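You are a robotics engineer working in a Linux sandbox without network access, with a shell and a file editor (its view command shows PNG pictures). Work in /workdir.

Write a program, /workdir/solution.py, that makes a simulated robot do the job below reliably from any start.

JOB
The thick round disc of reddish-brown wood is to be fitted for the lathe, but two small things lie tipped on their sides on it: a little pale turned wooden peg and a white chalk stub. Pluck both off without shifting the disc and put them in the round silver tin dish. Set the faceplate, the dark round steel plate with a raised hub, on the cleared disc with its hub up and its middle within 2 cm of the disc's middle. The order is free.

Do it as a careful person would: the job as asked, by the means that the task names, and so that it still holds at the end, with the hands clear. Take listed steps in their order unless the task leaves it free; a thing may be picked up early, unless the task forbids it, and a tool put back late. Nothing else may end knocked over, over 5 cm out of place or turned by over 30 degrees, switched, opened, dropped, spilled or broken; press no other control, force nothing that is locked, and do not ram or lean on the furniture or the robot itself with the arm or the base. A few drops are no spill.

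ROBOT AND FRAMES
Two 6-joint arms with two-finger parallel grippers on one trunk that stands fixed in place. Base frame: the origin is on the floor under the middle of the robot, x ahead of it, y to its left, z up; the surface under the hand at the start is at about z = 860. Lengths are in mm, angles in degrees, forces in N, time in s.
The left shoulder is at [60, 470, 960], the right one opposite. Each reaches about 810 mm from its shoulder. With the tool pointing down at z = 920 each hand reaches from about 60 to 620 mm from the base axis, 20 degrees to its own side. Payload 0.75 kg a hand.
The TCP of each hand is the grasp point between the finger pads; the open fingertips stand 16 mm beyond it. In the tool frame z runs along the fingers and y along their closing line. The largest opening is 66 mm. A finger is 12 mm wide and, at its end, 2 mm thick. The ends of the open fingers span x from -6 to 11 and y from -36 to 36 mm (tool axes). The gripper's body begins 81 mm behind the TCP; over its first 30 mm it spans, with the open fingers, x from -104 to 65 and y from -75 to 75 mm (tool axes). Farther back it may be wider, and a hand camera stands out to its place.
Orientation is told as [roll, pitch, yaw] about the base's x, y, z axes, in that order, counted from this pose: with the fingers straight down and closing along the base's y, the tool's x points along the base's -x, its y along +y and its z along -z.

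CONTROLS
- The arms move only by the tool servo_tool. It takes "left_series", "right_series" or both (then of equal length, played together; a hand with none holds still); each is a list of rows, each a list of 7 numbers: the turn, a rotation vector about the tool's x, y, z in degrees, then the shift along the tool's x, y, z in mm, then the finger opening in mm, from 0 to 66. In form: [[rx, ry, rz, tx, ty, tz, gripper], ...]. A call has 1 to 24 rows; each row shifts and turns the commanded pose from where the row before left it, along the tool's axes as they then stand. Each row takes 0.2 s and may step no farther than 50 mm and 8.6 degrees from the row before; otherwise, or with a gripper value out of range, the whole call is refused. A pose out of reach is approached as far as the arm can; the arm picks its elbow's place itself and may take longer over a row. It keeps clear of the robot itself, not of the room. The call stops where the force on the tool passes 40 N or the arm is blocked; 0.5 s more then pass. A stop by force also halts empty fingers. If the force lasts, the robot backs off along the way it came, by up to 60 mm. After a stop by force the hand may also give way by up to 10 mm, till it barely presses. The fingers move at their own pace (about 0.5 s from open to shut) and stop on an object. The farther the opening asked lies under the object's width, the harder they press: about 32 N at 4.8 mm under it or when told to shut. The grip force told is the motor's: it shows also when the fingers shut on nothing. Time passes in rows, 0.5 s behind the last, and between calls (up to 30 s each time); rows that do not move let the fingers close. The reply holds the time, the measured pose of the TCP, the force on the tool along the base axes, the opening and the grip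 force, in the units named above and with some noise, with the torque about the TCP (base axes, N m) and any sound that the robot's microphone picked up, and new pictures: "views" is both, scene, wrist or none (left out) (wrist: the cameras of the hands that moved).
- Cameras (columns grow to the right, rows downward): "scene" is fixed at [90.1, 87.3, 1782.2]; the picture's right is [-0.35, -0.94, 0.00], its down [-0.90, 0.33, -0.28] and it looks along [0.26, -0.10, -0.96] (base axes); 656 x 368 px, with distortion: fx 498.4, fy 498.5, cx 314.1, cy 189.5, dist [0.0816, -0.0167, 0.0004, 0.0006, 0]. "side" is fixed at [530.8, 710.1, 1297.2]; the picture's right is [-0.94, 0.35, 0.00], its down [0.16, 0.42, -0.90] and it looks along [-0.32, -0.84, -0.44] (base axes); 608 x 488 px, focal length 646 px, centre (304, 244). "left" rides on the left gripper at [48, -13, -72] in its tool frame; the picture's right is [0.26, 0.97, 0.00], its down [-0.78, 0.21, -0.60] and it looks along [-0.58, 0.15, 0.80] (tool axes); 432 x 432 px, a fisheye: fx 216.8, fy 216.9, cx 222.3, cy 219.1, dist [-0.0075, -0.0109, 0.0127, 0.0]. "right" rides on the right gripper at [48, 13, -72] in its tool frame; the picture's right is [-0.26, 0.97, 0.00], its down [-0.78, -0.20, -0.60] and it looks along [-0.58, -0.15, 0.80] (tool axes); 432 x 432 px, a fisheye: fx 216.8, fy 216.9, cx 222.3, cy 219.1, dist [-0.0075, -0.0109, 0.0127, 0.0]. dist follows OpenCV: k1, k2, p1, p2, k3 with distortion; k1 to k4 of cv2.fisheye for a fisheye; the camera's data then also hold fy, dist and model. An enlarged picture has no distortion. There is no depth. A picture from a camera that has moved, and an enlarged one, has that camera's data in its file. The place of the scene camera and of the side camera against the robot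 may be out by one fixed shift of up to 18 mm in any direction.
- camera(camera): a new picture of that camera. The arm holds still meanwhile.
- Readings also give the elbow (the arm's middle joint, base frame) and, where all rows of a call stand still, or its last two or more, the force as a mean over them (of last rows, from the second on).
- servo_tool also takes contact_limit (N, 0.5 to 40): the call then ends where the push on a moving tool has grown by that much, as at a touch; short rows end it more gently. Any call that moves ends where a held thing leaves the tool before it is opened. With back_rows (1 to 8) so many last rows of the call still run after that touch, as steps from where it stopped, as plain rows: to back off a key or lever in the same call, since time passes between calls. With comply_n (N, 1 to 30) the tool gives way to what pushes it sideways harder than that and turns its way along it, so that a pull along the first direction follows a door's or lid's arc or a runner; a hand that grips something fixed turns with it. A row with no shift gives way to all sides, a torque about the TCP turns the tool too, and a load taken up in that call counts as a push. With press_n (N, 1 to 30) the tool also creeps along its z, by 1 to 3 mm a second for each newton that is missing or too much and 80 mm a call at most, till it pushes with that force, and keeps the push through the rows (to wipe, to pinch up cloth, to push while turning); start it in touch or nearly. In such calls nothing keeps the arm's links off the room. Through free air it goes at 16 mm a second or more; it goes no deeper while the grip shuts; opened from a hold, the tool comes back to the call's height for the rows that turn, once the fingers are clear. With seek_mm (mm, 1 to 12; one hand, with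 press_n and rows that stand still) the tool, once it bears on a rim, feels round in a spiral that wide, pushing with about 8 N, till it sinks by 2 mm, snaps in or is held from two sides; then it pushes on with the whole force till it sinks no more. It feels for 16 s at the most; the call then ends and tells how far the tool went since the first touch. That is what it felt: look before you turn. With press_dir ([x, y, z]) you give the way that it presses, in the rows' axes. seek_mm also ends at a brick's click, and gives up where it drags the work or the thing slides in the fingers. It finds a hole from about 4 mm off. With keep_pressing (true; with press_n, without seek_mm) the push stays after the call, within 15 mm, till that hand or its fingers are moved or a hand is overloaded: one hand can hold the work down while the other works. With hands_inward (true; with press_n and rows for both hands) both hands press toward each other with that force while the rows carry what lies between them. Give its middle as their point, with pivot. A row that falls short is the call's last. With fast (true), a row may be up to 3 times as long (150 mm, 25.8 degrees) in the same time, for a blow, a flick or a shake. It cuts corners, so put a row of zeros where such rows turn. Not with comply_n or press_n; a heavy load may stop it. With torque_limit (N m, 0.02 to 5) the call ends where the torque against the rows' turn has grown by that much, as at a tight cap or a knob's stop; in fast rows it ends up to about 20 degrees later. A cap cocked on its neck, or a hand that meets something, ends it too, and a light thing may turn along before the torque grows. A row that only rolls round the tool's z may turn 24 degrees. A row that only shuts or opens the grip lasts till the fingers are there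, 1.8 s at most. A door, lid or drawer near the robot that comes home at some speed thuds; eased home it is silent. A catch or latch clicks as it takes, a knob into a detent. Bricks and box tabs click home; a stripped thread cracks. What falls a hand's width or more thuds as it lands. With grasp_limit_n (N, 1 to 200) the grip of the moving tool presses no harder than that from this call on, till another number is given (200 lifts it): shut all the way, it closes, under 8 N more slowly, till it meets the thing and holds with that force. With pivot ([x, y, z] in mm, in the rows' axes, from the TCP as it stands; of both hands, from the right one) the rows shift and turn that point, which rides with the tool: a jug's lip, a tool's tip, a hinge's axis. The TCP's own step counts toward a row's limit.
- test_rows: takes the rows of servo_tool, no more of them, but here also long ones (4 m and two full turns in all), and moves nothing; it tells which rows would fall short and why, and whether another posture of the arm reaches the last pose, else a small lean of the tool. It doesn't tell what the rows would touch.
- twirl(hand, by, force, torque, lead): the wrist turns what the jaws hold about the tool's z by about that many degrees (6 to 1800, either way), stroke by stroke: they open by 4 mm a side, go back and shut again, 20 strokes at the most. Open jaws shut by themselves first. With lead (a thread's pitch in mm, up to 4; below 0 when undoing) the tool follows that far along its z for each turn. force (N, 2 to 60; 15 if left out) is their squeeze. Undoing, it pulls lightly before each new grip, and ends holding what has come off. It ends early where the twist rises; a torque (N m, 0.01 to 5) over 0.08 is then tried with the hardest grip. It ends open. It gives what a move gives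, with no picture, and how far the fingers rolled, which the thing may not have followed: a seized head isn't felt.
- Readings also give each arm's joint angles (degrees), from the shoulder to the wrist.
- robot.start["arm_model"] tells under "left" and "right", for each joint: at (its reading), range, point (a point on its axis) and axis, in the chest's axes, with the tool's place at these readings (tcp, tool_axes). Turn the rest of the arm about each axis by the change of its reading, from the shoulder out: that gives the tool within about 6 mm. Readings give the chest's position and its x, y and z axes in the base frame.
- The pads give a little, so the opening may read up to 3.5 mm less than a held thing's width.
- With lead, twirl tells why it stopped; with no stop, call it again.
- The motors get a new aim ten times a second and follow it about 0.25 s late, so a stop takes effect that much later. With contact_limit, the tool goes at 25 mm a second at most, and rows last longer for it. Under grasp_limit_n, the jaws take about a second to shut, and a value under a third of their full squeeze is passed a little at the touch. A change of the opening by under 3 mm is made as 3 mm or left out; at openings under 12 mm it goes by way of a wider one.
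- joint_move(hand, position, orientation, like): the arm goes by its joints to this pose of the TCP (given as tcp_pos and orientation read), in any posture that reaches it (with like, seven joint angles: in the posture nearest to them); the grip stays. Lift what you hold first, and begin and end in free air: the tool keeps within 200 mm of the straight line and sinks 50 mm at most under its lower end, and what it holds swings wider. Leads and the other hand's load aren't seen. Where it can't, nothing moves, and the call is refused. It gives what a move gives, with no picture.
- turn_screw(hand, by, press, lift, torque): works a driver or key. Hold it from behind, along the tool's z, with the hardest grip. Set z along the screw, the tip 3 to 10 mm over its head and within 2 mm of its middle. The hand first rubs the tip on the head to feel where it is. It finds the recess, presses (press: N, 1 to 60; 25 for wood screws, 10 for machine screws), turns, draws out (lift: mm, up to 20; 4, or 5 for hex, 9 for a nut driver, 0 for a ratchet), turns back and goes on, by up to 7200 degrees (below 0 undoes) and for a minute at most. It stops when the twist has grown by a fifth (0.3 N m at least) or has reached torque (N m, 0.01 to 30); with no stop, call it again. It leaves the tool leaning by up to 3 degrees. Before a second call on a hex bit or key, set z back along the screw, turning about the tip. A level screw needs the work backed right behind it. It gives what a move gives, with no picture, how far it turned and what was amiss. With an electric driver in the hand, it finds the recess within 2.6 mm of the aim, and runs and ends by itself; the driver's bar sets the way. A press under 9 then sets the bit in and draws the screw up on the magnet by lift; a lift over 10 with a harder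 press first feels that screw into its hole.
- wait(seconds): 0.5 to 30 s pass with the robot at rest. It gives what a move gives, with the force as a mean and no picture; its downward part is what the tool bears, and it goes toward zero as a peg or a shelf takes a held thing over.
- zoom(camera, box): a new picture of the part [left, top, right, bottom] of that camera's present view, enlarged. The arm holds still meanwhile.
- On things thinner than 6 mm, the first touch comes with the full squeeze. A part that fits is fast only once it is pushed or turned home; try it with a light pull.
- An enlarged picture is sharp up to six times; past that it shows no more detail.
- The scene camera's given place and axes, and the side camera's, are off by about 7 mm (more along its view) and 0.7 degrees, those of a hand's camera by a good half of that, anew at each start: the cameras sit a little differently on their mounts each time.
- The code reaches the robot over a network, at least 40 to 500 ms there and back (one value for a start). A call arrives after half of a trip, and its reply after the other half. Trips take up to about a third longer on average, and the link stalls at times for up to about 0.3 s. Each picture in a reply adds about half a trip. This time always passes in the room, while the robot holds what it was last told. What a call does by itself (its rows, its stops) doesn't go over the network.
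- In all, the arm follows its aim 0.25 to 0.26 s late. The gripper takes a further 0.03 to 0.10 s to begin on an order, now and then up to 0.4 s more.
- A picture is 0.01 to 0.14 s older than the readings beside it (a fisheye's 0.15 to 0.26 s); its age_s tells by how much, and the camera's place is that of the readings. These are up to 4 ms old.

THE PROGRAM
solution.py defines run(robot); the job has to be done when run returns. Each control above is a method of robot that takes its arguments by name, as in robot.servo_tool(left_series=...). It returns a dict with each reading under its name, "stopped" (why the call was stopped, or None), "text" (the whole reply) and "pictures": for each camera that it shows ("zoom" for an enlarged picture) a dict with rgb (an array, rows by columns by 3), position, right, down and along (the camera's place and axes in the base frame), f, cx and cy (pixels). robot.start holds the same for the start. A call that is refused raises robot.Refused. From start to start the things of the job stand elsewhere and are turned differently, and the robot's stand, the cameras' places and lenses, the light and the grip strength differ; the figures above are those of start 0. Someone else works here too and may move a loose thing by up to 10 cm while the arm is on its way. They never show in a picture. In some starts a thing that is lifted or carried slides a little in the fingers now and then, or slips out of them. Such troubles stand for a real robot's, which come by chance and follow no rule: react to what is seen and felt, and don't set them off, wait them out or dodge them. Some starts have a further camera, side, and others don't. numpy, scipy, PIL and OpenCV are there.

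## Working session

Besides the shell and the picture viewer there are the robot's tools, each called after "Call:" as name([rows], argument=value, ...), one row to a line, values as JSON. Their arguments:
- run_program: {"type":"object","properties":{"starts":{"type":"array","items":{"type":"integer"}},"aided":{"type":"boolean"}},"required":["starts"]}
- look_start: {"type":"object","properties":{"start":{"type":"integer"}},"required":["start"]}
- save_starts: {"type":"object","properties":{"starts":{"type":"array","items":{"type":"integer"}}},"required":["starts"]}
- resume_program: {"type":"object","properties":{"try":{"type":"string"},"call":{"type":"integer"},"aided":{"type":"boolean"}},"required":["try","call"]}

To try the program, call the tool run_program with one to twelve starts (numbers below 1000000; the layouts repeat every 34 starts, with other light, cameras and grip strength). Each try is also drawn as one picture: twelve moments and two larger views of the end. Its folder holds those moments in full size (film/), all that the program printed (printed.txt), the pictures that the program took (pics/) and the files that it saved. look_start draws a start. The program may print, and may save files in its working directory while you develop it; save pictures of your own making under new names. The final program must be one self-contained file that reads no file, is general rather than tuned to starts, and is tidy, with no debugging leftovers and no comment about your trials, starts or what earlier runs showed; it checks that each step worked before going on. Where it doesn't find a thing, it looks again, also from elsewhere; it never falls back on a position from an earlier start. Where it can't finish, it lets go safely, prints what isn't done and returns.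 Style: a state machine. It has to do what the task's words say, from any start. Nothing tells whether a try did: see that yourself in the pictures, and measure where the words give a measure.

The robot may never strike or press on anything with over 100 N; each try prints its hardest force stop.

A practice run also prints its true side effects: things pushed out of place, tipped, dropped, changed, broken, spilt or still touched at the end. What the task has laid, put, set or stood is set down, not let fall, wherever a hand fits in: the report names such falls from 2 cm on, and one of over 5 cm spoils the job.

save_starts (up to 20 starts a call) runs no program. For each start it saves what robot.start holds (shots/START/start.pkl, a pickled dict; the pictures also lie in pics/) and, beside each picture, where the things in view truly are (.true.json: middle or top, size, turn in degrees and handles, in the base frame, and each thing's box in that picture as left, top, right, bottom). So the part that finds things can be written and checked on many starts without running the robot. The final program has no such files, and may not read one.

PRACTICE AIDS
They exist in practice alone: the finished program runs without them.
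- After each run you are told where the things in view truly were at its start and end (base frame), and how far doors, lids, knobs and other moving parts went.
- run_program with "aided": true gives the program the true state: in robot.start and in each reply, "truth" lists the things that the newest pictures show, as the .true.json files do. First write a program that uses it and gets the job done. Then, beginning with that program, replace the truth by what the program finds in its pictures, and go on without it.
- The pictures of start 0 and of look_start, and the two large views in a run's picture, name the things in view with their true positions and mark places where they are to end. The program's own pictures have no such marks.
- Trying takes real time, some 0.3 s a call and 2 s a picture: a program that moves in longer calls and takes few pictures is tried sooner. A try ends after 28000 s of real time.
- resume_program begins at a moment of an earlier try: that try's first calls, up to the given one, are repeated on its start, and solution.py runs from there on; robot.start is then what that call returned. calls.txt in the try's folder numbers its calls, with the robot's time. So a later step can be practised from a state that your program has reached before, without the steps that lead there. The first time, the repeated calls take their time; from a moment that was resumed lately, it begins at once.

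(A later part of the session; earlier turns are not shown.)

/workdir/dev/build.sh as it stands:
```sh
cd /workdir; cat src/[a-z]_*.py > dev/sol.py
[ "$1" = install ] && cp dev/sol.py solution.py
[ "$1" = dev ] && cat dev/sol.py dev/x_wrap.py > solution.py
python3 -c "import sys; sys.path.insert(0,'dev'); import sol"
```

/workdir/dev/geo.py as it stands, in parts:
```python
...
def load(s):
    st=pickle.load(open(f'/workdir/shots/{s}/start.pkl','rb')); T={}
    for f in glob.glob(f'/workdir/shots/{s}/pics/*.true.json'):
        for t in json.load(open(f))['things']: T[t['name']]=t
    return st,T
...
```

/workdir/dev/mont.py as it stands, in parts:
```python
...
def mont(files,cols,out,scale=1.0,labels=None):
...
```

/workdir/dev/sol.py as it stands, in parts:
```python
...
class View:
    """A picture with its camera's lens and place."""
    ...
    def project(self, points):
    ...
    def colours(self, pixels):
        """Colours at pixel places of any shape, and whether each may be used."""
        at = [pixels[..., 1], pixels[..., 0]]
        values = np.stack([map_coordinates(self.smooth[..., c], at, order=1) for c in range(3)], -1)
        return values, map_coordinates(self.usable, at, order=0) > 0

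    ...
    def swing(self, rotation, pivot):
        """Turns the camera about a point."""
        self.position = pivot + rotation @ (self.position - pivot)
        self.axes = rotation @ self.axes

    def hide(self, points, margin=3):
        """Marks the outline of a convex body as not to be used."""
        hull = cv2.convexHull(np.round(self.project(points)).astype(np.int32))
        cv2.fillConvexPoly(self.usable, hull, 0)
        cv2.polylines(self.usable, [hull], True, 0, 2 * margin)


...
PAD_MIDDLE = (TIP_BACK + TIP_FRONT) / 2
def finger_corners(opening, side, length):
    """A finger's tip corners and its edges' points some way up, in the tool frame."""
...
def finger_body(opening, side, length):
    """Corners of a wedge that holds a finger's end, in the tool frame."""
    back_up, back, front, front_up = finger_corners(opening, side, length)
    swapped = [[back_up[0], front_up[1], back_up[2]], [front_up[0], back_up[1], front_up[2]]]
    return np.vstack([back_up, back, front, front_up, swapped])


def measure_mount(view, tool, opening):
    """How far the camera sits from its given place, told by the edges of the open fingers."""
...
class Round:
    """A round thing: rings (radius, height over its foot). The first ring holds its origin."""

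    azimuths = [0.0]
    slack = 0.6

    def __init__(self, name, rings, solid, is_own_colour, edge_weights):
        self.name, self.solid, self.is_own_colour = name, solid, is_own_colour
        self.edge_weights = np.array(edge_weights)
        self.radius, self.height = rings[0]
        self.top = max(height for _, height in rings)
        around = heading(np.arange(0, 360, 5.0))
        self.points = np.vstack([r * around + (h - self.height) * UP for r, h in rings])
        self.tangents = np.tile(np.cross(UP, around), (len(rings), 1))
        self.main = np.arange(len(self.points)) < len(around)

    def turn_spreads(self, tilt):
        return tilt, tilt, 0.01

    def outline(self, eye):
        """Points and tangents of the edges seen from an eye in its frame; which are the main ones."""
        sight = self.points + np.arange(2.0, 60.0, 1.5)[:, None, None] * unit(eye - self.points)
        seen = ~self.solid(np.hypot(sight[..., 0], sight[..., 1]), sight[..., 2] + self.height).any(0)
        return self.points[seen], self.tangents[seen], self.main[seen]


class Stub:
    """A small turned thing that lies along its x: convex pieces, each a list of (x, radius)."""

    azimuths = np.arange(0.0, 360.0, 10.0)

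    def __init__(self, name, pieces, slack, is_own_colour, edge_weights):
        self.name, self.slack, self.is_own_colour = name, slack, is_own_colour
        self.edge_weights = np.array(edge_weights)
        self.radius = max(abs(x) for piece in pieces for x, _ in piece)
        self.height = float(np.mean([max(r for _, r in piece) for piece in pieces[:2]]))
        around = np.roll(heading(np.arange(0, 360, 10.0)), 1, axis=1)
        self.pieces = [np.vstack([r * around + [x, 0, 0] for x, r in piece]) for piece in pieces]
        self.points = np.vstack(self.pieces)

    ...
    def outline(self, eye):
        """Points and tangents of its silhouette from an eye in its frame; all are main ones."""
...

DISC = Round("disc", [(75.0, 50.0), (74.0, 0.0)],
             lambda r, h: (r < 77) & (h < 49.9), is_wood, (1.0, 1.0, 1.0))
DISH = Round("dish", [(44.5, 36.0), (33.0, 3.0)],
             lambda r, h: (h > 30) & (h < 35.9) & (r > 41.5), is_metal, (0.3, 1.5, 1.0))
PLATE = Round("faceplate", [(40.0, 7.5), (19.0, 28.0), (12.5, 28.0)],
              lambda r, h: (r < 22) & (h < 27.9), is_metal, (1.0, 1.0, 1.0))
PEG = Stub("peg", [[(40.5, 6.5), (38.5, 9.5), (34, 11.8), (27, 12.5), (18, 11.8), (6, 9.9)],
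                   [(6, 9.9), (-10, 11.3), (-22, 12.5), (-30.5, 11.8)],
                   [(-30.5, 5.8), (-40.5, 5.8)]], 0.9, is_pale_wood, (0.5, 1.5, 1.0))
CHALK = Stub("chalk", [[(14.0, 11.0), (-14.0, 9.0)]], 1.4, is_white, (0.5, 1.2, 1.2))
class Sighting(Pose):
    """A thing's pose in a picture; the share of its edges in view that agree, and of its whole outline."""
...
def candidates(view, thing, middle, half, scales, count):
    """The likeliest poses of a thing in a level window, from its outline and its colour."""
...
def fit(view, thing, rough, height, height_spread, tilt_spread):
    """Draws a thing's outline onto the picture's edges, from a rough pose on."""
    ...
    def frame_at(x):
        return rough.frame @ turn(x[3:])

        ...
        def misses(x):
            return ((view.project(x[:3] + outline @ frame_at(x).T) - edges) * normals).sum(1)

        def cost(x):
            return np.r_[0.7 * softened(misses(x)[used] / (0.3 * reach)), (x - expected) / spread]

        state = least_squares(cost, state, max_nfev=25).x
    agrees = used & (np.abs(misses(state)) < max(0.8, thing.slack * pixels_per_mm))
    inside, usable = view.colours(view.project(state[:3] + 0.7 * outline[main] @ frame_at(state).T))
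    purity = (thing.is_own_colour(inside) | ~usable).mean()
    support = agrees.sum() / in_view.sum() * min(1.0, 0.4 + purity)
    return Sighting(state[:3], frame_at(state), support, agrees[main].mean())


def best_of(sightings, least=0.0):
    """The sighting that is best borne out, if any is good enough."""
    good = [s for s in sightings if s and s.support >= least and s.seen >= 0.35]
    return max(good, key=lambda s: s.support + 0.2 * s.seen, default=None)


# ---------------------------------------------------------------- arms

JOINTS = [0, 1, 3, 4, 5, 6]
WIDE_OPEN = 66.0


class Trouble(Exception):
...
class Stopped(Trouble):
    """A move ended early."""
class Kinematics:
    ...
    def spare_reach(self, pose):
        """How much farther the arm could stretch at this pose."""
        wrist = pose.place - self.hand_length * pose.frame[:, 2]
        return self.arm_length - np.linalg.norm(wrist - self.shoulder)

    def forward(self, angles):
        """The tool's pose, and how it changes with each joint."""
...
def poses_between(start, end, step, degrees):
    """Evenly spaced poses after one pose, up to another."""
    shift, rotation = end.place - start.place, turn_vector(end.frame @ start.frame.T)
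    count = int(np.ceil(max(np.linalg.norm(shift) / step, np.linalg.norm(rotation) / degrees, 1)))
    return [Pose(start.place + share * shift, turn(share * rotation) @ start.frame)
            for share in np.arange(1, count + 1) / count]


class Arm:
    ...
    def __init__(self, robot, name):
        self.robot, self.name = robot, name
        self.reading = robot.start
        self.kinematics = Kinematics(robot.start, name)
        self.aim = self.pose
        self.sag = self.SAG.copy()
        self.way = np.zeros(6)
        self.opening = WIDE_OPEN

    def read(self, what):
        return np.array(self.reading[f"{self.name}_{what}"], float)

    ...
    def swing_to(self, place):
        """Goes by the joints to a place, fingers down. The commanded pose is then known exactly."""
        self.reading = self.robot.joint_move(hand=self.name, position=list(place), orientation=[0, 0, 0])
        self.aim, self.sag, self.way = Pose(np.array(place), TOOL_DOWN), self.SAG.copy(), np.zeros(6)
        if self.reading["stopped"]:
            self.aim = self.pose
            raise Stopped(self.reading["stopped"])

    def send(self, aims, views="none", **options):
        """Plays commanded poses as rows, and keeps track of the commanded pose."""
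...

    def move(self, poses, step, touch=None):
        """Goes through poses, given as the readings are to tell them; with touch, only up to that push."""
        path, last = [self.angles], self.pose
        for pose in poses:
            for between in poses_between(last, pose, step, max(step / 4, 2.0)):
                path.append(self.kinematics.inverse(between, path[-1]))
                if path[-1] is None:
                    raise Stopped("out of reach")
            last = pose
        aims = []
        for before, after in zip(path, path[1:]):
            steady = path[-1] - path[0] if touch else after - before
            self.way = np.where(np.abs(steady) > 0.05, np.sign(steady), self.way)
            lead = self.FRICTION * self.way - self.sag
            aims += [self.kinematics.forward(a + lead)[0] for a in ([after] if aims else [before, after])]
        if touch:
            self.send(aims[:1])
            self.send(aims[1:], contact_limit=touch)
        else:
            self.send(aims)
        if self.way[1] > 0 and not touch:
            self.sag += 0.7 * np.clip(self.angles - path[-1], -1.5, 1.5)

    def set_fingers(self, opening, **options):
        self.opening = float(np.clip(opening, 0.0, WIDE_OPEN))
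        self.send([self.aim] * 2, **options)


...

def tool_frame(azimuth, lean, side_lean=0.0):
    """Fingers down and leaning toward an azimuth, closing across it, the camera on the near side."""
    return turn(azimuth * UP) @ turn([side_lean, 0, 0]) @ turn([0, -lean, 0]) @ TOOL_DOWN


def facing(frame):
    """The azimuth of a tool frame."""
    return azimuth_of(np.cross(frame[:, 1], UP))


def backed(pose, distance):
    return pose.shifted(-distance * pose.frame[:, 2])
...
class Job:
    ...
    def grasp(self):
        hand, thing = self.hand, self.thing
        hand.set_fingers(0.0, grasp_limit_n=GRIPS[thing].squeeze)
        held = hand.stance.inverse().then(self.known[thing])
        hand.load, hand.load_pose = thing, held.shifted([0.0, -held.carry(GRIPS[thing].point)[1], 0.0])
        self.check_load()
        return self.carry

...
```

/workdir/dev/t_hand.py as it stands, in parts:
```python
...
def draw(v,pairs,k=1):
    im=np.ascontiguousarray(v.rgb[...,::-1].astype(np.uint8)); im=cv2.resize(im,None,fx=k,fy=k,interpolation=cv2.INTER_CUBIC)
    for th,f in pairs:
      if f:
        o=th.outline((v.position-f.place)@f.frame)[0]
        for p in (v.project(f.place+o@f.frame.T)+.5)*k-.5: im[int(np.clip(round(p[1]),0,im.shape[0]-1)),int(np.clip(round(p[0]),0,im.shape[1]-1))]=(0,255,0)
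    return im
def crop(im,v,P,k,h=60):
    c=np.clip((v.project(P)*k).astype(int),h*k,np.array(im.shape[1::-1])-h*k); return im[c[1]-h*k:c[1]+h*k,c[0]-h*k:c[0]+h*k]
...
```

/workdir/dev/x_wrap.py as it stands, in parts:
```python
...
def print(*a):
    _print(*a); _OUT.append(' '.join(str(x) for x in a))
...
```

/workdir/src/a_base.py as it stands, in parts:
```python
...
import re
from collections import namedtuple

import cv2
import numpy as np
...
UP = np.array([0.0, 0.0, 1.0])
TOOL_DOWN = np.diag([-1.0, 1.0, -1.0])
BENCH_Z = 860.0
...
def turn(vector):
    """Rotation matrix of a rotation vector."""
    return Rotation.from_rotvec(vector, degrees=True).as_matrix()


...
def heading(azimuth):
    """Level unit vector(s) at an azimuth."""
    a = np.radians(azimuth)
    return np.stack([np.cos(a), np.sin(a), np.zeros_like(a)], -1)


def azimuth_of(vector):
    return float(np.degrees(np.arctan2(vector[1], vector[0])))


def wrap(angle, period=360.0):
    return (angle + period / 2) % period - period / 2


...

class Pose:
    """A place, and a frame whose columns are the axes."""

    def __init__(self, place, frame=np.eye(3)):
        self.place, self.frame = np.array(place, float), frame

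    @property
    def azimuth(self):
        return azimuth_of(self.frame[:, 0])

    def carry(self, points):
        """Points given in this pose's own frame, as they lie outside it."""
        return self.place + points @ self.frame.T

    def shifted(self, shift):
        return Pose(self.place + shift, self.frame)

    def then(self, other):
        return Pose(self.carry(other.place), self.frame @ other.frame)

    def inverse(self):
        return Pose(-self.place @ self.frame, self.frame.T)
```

View /workdir/dev/m.png

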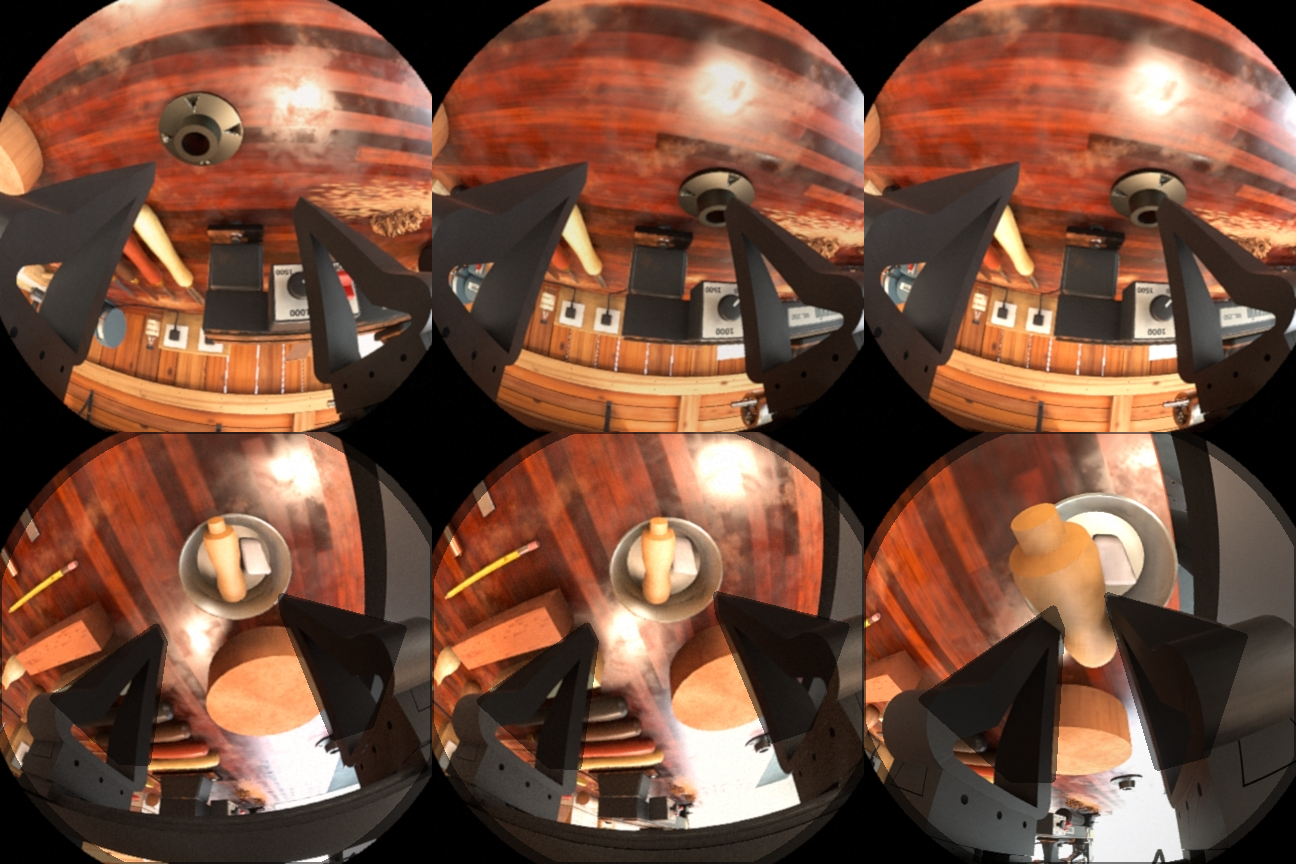

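```bash
cd /workdir
python3 - <<'EOF'
p='/workdir/src/e_arm.py'; s=open(p).read()
a=s.index('    def move(self'); b=s.index('    def set_fingers')
s=s[:a]+'''    def move(self, poses, step):
        """Goes through poses, given as the readings are to tell them."""
        path, last = [self.angles], self.pose
        for pose in poses:
            for between in poses_between(last, pose, step, max(step / 4, 2.0)):
                path.append(self.kinematics.inverse(between, path[-1]))
                if path[-1] is None:
                    raise Stopped("out of reach")
            last = pose
        aims = []
        for before, after in zip(path, path[1:]):
            self.way = np.where(np.abs(after - before) > 0.05, np.sign(after - before), self.way)
            lead = self.FRICTION * self.way - self.sag
            aims += [self.kinematics.forward(a + lead)[0] for a in ([after] if aims else [before, after])]
        self.send(aims)
        self.lag = self.angles - path[-1]

    def learn_sag(self):
        """After a move that ended in free air: aims the joints better from now on."""
        self.sag = self.SAG + np.clip(self.sag - self.SAG + 0.7 * self.lag, -2.0, 2.0)

'''+s[b:]
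s=s.replace("        self.way = np.zeros(6)\n        self.opening","        self.way = np.zeros(6)\n        self.lag = np.zeros(6)\n        self.opening")
open(p,'w').write(s)

p='/workdir/src/d_find.py'; s=open(p).read()
a=s.index('    inside, usable = view.colours(view.project(state')
s=s[:a]+'''    inside, usable = view.colours(view.project(state[:3] + 0.7 * outline[main] @ frame_at(state).T))
    purity = (thing.is_own_colour(inside) | ~usable).mean()
    weights = np.where(main, 1.0, thing.inner_weight) * in_view
    support = weights @ agrees / weights.sum() * min(1.0, 0.4 + purity)
    return Sighting(state[:3], frame_at(state), support, agrees[main].mean())


def best_of(sightings, least_support, least_seen=0.35):
    """The sighting that is best borne out, if any is good enough."""
    good = [s for s in sightings if s and s.support >= least_support and s.seen >= least_seen]
    return max(good, key=lambda s: s.support + 0.2 * s.seen, default=None)


def both_ways(poses):
    return poses + [pose.then(Pose(np.zeros(3), turn(180 * UP))) for pose in poses]


'''
open(p,'w').write(s)
p='/workdir/src/c_things.py'; s=open(p).read()
s=s.replace("    azimuths = [0.0]\n    slack = 0.6\n","    azimuths = [0.0]\n    slack = 0.6\n")
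s=s.replace('''    def __init__(self, name, rings, solid, is_own_colour, edge_weights):
        self.name, self.solid, self.is_own_colour = name, solid, is_own_colour
        self.edge_weights = np.array(edge_weights)
''','''    def __init__(self, name, rings, solid, is_own_colour, edge_weights, inner_weight):
        self.name, self.solid, self.is_own_colour = name, solid, is_own_colour
        self.edge_weights, self.inner_weight = np.array(edge_weights), inner_weight
''')
s=s.replace("        self.top = max(height for _, height in rings)\n","        self.rings = rings\n")
s=s.replace("is_wood, (1.0, 1.0, 1.0))","is_wood, (1.0, 1.0, 1.0), 0.5)").replace("is_metal, (0.3, 1.5, 1.0))","is_metal, (0.3, 1.5, 1.0), 0.3)").replace("is_metal, (1.0, 1.0, 1.0))","is_metal, (1.0, 1.0, 1.0), 1.0)")
s=s.replace("    azimuths = np.arange(0.0, 360.0, 10.0)\n","    azimuths = np.arange(0.0, 360.0, 10.0)\n    inner_weight = 0.0\n")
open(p,'w').write(s)
EOF
cat > src/f_hand.py <<'EOF'
# ---------------------------------------------------------------- hands

TRAVEL_Z = BENCH_Z + 130


class Hand(Arm):
    """An arm with its camera. Its poses are levelled: the tilt that pictures reveal is taken out."""

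    def __init__(self, robot, name):
        super().__init__(robot, name)
        side = 1.0 if name == "left" else -1.0
        self.mount = np.array([48.0, -13.0 * side, -72.0])
        self.mount_shifts = []
        self.rest = Pose(self.kinematics.shoulder + [220.0, 30.0 * side, 120.0], TOOL_DOWN)
        self.rest_angles = self.kinematics.inverse(self.rest, self.angles)
        self.resting = False
        self.level = np.eye(3)
        self.level_at = {}
        self.bench = BENCH_Z
        self.load = None
        self.load_pose = None
        if name in robot.start["pictures"]:
            self.present_view()

    @property
    def stance(self):
        return Pose(self.pose.place, self.level @ self.pose.frame)

    def reaches(self, pose, lift):
        """Whether it gets to a pose and to a place above it, with the wrist in a sound posture."""
        twist = wrap(facing(pose.frame) - azimuth_of(pose.place - self.kinematics.shoulder))
        ends = [pose, pose.shifted(lift * UP)]
        if abs(twist) > 100 or min(self.kinematics.spare_reach(end) for end in ends) < 18:
            return False
        postures = (self.kinematics.inverse(end, self.rest_angles) for end in ends)
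        return all(a is not None and a[4] > 18 and abs(a[3]) < 75 for a in postures)

    def go(self, *poses, step=30.0, free=True):
        """Moves through poses; free says that nothing is expected to be touched at the end."""
        self.resting = False
        self.move([Pose(pose.place, self.level.T @ pose.frame) for pose in poses], step)
        if free and self.way[1] > 0:
            self.learn_sag()

    def rise_to(self, z):
        """Goes straight up, and draws in toward the shoulder where the arm is too short for that."""
        if self.pose.place[2] < z - 3:
            pose = self.stance.shifted((z - self.pose.place[2]) * UP)
            inward = -heading(azimuth_of(pose.place - self.kinematics.shoulder))
            self.go(pose.shifted(max(0.0, 12 - self.kinematics.spare_reach(pose)) * inward), step=12.0)

    def travel(self, pose):
        """Goes over to a pose well above everything, and comes down on it."""
        self.rise_to(TRAVEL_Z)
        self.go(pose.shifted(max(TRAVEL_Z - pose.place[2], 12.0) * UP), pose)

    def park(self):
        if not self.resting:
            self.rise_to(TRAVEL_Z)
            self.go(self.rest, step=40.0)
            self.swing_to(self.rest.place)
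            self.resting = True

    def present_view(self):
        """The newest picture, placed by the fingers in it, levelled, and with the fingers masked."""
        view, tool = View(self.reading["pictures"][self.name]), self.pose
        view.position = tool.carry(self.mount)
        if self.width > 45 and len(self.mount_shifts) < 7:
            self.mount_shifts.append(measure_mount(view, tool, self.width))
        view.position = tool.carry(self.mount + np.median(self.mount_shifts or [np.zeros(3)], axis=0))
        for side in (-1, 1):
            view.hide(tool.carry(finger_body(self.width, side, 75)))
        view.swing(self.level, tool.place)
        return view

    def look(self):
        self.send([self.aim], views="wrist")
        return self.present_view()

    def level_by(self, view, thing, sighting):
        """Turns the view so that a round thing in it stands level, and tells where that then is."""
        rotation = turn(np.degrees(np.cross(sighting.frame[:, 2], UP)))
        pivot = self.pose.place
        view.swing(rotation, pivot)
        self.level = self.level_at[thing] = rotation @ self.level
        return Pose(pivot + rotation @ (sighting.place - pivot))

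    def measure_load(self, view):
        """Sees how the held thing sits in the fingers, as it may have slid, and masks it."""
        thing, expected = self.load, self.stance.then(self.load_pose)
        rough = [expected] if thing is PLATE else both_ways([expected])
        rough += [pose.shifted(-6 * UP) for pose in rough]
        fitted = [fit(view, thing, pose, expected.place[2], 4, 5) for pose in rough]
        sighting = best_of(fitted, 0.75, 0.3) if thing is not CHALK else None
        if sighting:
            measured = self.stance.inverse().then(sighting)
            if abs(measured.place[1]) < 5:
                self.load_pose = measured
        view.hide(self.stance.then(self.load_pose).carry(1.05 * thing.points))
        return sighting


EOF
cat > src/g_plan.py <<'EOF'
# ---------------------------------------------------------------- choosing poses

# Per thing: the point gripped, its height over what lies under the fingertips, the widths that a
# good grip reads, the squeeze, the lean that suits the hand best, and how far it opens to let go.
Grip = namedtuple("Grip", "point room widths squeeze lean release")
GRIPS = {CHALK: Grip(np.zeros(3), 10.0, (12.0, 40.0), 20.0, 15.0, 9.0),
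         PEG: Grip(np.array([4.0, 0.0, 0.0]), 12.5, (15.0, 28.0), 25.0, 27.0, 10.0),
         PLATE: Grip(8.0 * UP, 7.5, (30.0, 45.0), 200.0, 24.0, 25.0)}
# One way of taking a thing: the tool's frame, how far along the thing, and the opening on the way in.
Grasp = namedtuple("Grasp", "frame along opening")
TIP_CLEARANCE = 3.5
PEG_SLOPE = 27.0
OPEN_BENCH_X = 490.0


def backed(pose, distance):
    return pose.shifted(-distance * pose.frame[:, 2])


def outward(hand, place):
    return azimuth_of(place - hand.kinematics.shoulder)


def viewing_pose(hand, place):
    """A pose from which the hand's camera has a place well in view, or None."""
    for lean in (15, 20, 10, 25, 30, 0, 35, 40, 45):
        pose = backed(Pose(place, tool_frame(outward(hand, place), lean)), 135.0)
        if hand.reaches(pose, 25.0):
            return pose
    return None


def grasp_pose(thing, lying, grasp):
    """The tool pose that has the pads at the thing's grip point and the tips just clear."""
    grip, frame = GRIPS[thing], grasp.frame
    tips = np.array([finger_corners(grasp.opening, side, 0)[1:3] for side in (-1, 1)]) @ frame.T
    above = TIP_CLEARANCE - grip.room - tips[..., 2].min()
    depth = -(above + PAD_MIDDLE * frame[2, 0]) / frame[2, 2]
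    point = lying.carry(grip.point) + grasp.along * heading(facing(frame))
    return Pose(point - frame @ [PAD_MIDDLE, 0.0, depth], frame)


def grasp_options(hand, thing, lying):
    """Ways of taking a thing, each with a cost."""
    if thing is PLATE:
        azimuths = [(abs(a) / 6, outward(hand, lying.place) / 3 + a) for a in range(-90, 91, 15)]
        side_leans, alongs, openings = [0], [0], [(0, WIDE_OPEN)]
    else:
        azimuths = [(0, a) for a in (lying.azimuth, lying.azimuth + 180)
                    if abs(wrap(a - outward(hand, lying.place))) < 100]
        side_leans, openings = range(-21, 22, 7), [(0, 50.0), (12, 36.0)]
        alongs = [0, 20, -20] if thing is PEG else [0]
    for (cost, azimuth), lean, side_lean in product(azimuths, range(0, 46, 3), side_leans):
        frame = tool_frame(azimuth, lean, side_lean)
        cost += abs(lean - GRIPS[thing].lean) + 2 * abs(side_lean)
        for along, (narrowness, opening) in product(alongs, openings):
            yield cost + abs(along) + narrowness, Grasp(frame, along, opening)


def crowding(pose, opening, posts, bench):
    """A cost for how near the hand comes to other things on its way in to a pose.

    Posts are upright cylinders (x, y, radius, top, and the radius of their hollow). The lathe and
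    the tools stand at the back of the bench, so the hand is not to overhang its fingers there.
    """
    fingers = [finger_body(opening + 4, side, length) for side in (-1, 1) for length in range(10, 100, 12)]
    body = list(product((-104, -60, -20, 25, 65), (-75, -37, 0, 37, 75), [-81]))
    points = np.vstack([backed(pose, d).carry(np.vstack([*fingers, body])) for d in (0, 25, 50, 75)])
    clearance = 2.5 * (points[:, 2].min() - bench)
    for x, y, radius, top, hollow in posts:
        distance = np.hypot(points[:, 0] - x, points[:, 1] - y)
        aside = np.maximum(distance - radius, hollow - distance)
        clearance = min(clearance, np.maximum(aside, 2.5 * (points[:, 2] - top)).min())
    overhang = points[:, 0].max() - max(OPEN_BENCH_X, pose.place[0] + 30)
    return 10 * max(0.0, 6 - clearance) + max(0.0, overhang)


def plate_options(hand, load_pose, disc):
    """Tool poses that have the held faceplate level on the middle of the disc, each with a cost."""
    level = load_pose.frame.T
    for off_radial in range(-60, 61, 15):
        frame = turn((outward(hand, disc.place) + off_radial - facing(level)) * UP) @ level
        yield abs(off_radial), Pose(disc.place + PLATE.height * UP - frame @ load_pose.place, frame)


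def dish_options(hand, thing, load_pose, dish, free_side):
    """Tool poses that have a held stub just over the dish's floor, each with a cost.

    The chalk goes to one side. The peg is longer than the floor is wide: it goes beside the
    chalk on a slope, one end on the floor and the other at the rim.
    """
    axis = load_pose.frame[:, 0] * -np.sign(load_pose.frame[0, 0])
    grip_lean = np.degrees(np.arctan2(axis[2], -axis[0]))
    best_lean, toward_rim, over_floor = (grip_lean - PEG_SLOPE, 4.0, 6.0) if thing is PEG else (0, 0, 2.5)
    floor = dish.place - (DISH.height - DISH_FLOOR) * UP
    present = facing(hand.stance.frame)
    for azimuth, extra in product(np.arange(-180.0, 180.0, 10.0), (0, 6, 12, 18)):
        across = heading(azimuth + 90)
        aside = 1.0 if free_side is None else across @ free_side
        frame = tool_frame(azimuth, best_lean + extra)
        lowest = (thing.points @ (frame @ load_pose.frame)[2]).min()
        middle = floor + (over_floor - lowest) * UP + 10.5 * np.sign(aside) * across
        cost = abs(wrap(azimuth - present)) / 20 + 100 * (1 - abs(aside)) + 2 * extra
        yield cost, Pose(middle - toward_rim * heading(azimuth) - frame @ load_pose.place, frame)


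EOF
python3 - <<'EOF'
p='/workdir/src/a_base.py'; s=open(p).read()
s=s.replace("from collections import namedtuple\n","from collections import namedtuple\nfrom itertools import product\n")
s=s.replace('''class Pose:''','''def tool_frame(azimuth, lean, side_lean=0.0):
    """Fingers down and leaning toward an azimuth, closing across it, the camera on the near side."""
    return turn(azimuth * UP) @ turn([side_lean, 0, 0]) @ turn([0, -lean, 0]) @ TOOL_DOWN


def facing(frame):
    """The azimuth of a tool frame."""
    return azimuth_of(np.cross(frame[:, 1], UP))


class Pose:''')
open(p,'w').write(s)
p='/workdir/src/c_things.py'; s=open(p).read()
s=s.replace('DISC = Round(','DISH_FLOOR = 3.0\nDISC = Round(').replace("(33.0, 3.0)]","(33.0, DISH_FLOOR)]")
open(p,'w').write(s)
EOF
sh dev/build.sh; cat > dev/lg.py <<'EOF'
from sol import *
import pickle,glob,time
from mont import mont
from t_hand import draw,crop
np.set_printoptions(suppress=True,precision=1,linewidth=200)
TH={t.name:t for t in (DISC,DISH,PLATE,PEG,CHALK)}
NAMES={'cherry bowl blank':'disc','tin dish':'dish','lathe faceplate':'faceplate','small turned peg':'peg','chalk stub':'chalk'}
def logs(pat):
    for f in sorted(glob.glob(f'/workdir/runs/{pat}/log.pkl')):
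        T={}
        for l in pickle.load(open(f,'rb')):
            for t in l['truth'] or []:
                if t['name'] in NAMES: T[NAMES[t['name']]]=np.array(t['centre'])
            l['T']=dict(T); l['run']=f.split('/')[-2]; yield l
def view(l,hide=True):
    v=View(l['pic']); v.position=l['position'].copy(); v.axes=l['axes'].copy(); v.usable=l['usable'].copy()
    if l['load'] and hide: v.hide(Pose(*l['stance']).then(Pose(*l['load_pose'])).carry(1.05*TH[l['load']].points))
    return v
EOF
cd dev; cat > t_false.py <<'EOF'
from lg import *
import sys
R={k:[] for k in TH}; I={k:[] for k in TH}
rng=np.random.default_rng(0)
for l in logs('011_*'):
    if l['load'] or l['state'] not in ('find','release','give_up'): continue
    v=view(l); P=Pose(*l['stance']); c=P.place+P.frame[:,2]*(P.place[2]-870)/-P.frame[2,2]
    for n,th in TH.items():
        m=np.r_[c[:2],l['bench']+th.height]
        sc=np.arange(.85,1.16,.03) if isinstance(th,Round) else [.94,1,1.06]
        C=candidates(v,th,m,130,sc,4)
        if isinstance(th,Stub): C=both_ways(C)
        for q in C:
            f=fit(v,th,q,m[2],12 if isinstance(th,Round) else 5,3 if isinstance(th,Round) else 1)
            if not f or f.seen<.3: continue
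            true=np.linalg.norm(v.project(f.place)-v.project(l['T'][n]))<(60 if isinstance(th,Round) else 35) if n in l['T'] else False
            if not true: R[n].append(f.support); I[n].append((f.support,crop(draw(v,[(th,f)],2),v,f.place,2,50),f'{n} {f.support:.2f}/{f.seen:.2f}'))
ims=[];lab=[]
for n in TH:
    print(n,len(R[n]),np.sort(R[n])[::-1][:12]*100)
    for s,im,t in sorted(I[n],key=lambda x:-x[0])[:7]: ims.append(im); lab.append(t)
    while len(ims)%7: ims.append(ims[-1]*0); lab.append('')
mont(ims,7,'m.png',1,labels=lab)
EOF
time python3 t_false.py
```

```text
disc 16 [63.2 57.5 53.3 51.1 50.  50.  50.  49.1 48.3 48.2 47.9 47.4]
dish 27 [75.7 73.9 71.3 59.5 56.  51.8 48.8 47.3 43.  39.6 38.8 37.9]
faceplate 59 [47.7 43.3 40.4 38.  37.1 36.4 34.3 34.1 33.8 31.9 31.4 31. ]
peg 76 [72.2 68.2 67.9 51.5 50.  48.7 48.4 46.4 45.2 44.6 44.4 43.9]
chalk 189 [91.7 85.4 81.2 81.2 78.3 77.6 77.3 77.1 76.7 74.5 74.3 73.5]
real	1m35.234s
user	1m33.965s
sys	0m0.786s
```

View /workdir/dev/m.png

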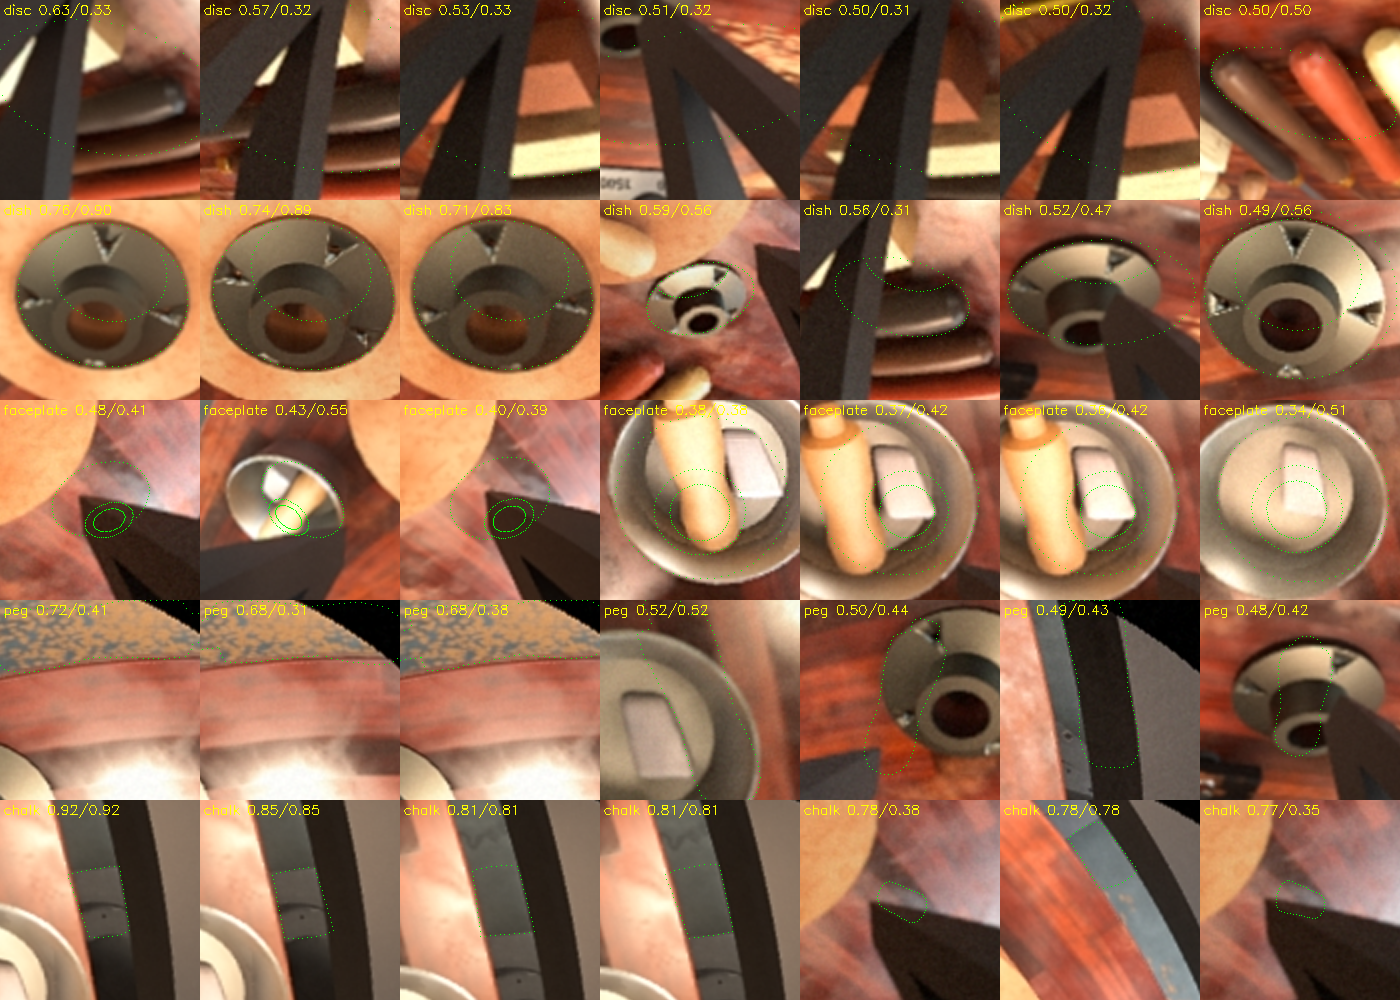

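```bash
cd /workdir && wc -l src/*.py dev/*.py && cat dev/build.sh
```

```text
    94 src/a_base.py
   155 src/b_view.py
   108 src/c_things.py
   105 src/d_find.py
   157 src/e_arm.py
   102 src/f_hand.py
   106 src/g_plan.py
   273 src/h_job.py
    56 dev/fing.py
    63 dev/fing2.py
    52 dev/geo.py
    74 dev/kin.py
    18 dev/lg.py
    14 dev/mont.py
   129 dev/old_c_round.py
  1100 dev/sol.py
    12 dev/t_dbg.py
    23 dev/t_false.py
    44 dev/t_hand.py
    12 dev/t_scene.py
    30 dev/t_shape.py
    11 dev/table.py
    30 dev/x_motion.py
    23 dev/x_motion2.py
    52 dev/x_wrap.py
  2843 total
cd /workdir; cat src/[a-z]_*.py > dev/sol.py
[ "$1" = install ] && cp dev/sol.py solution.py
[ "$1" = dev ] && cat dev/sol.py dev/x_wrap.py > solution.py
python3 -c "import sys; sys.path.insert(0,'dev'); import sol"
```

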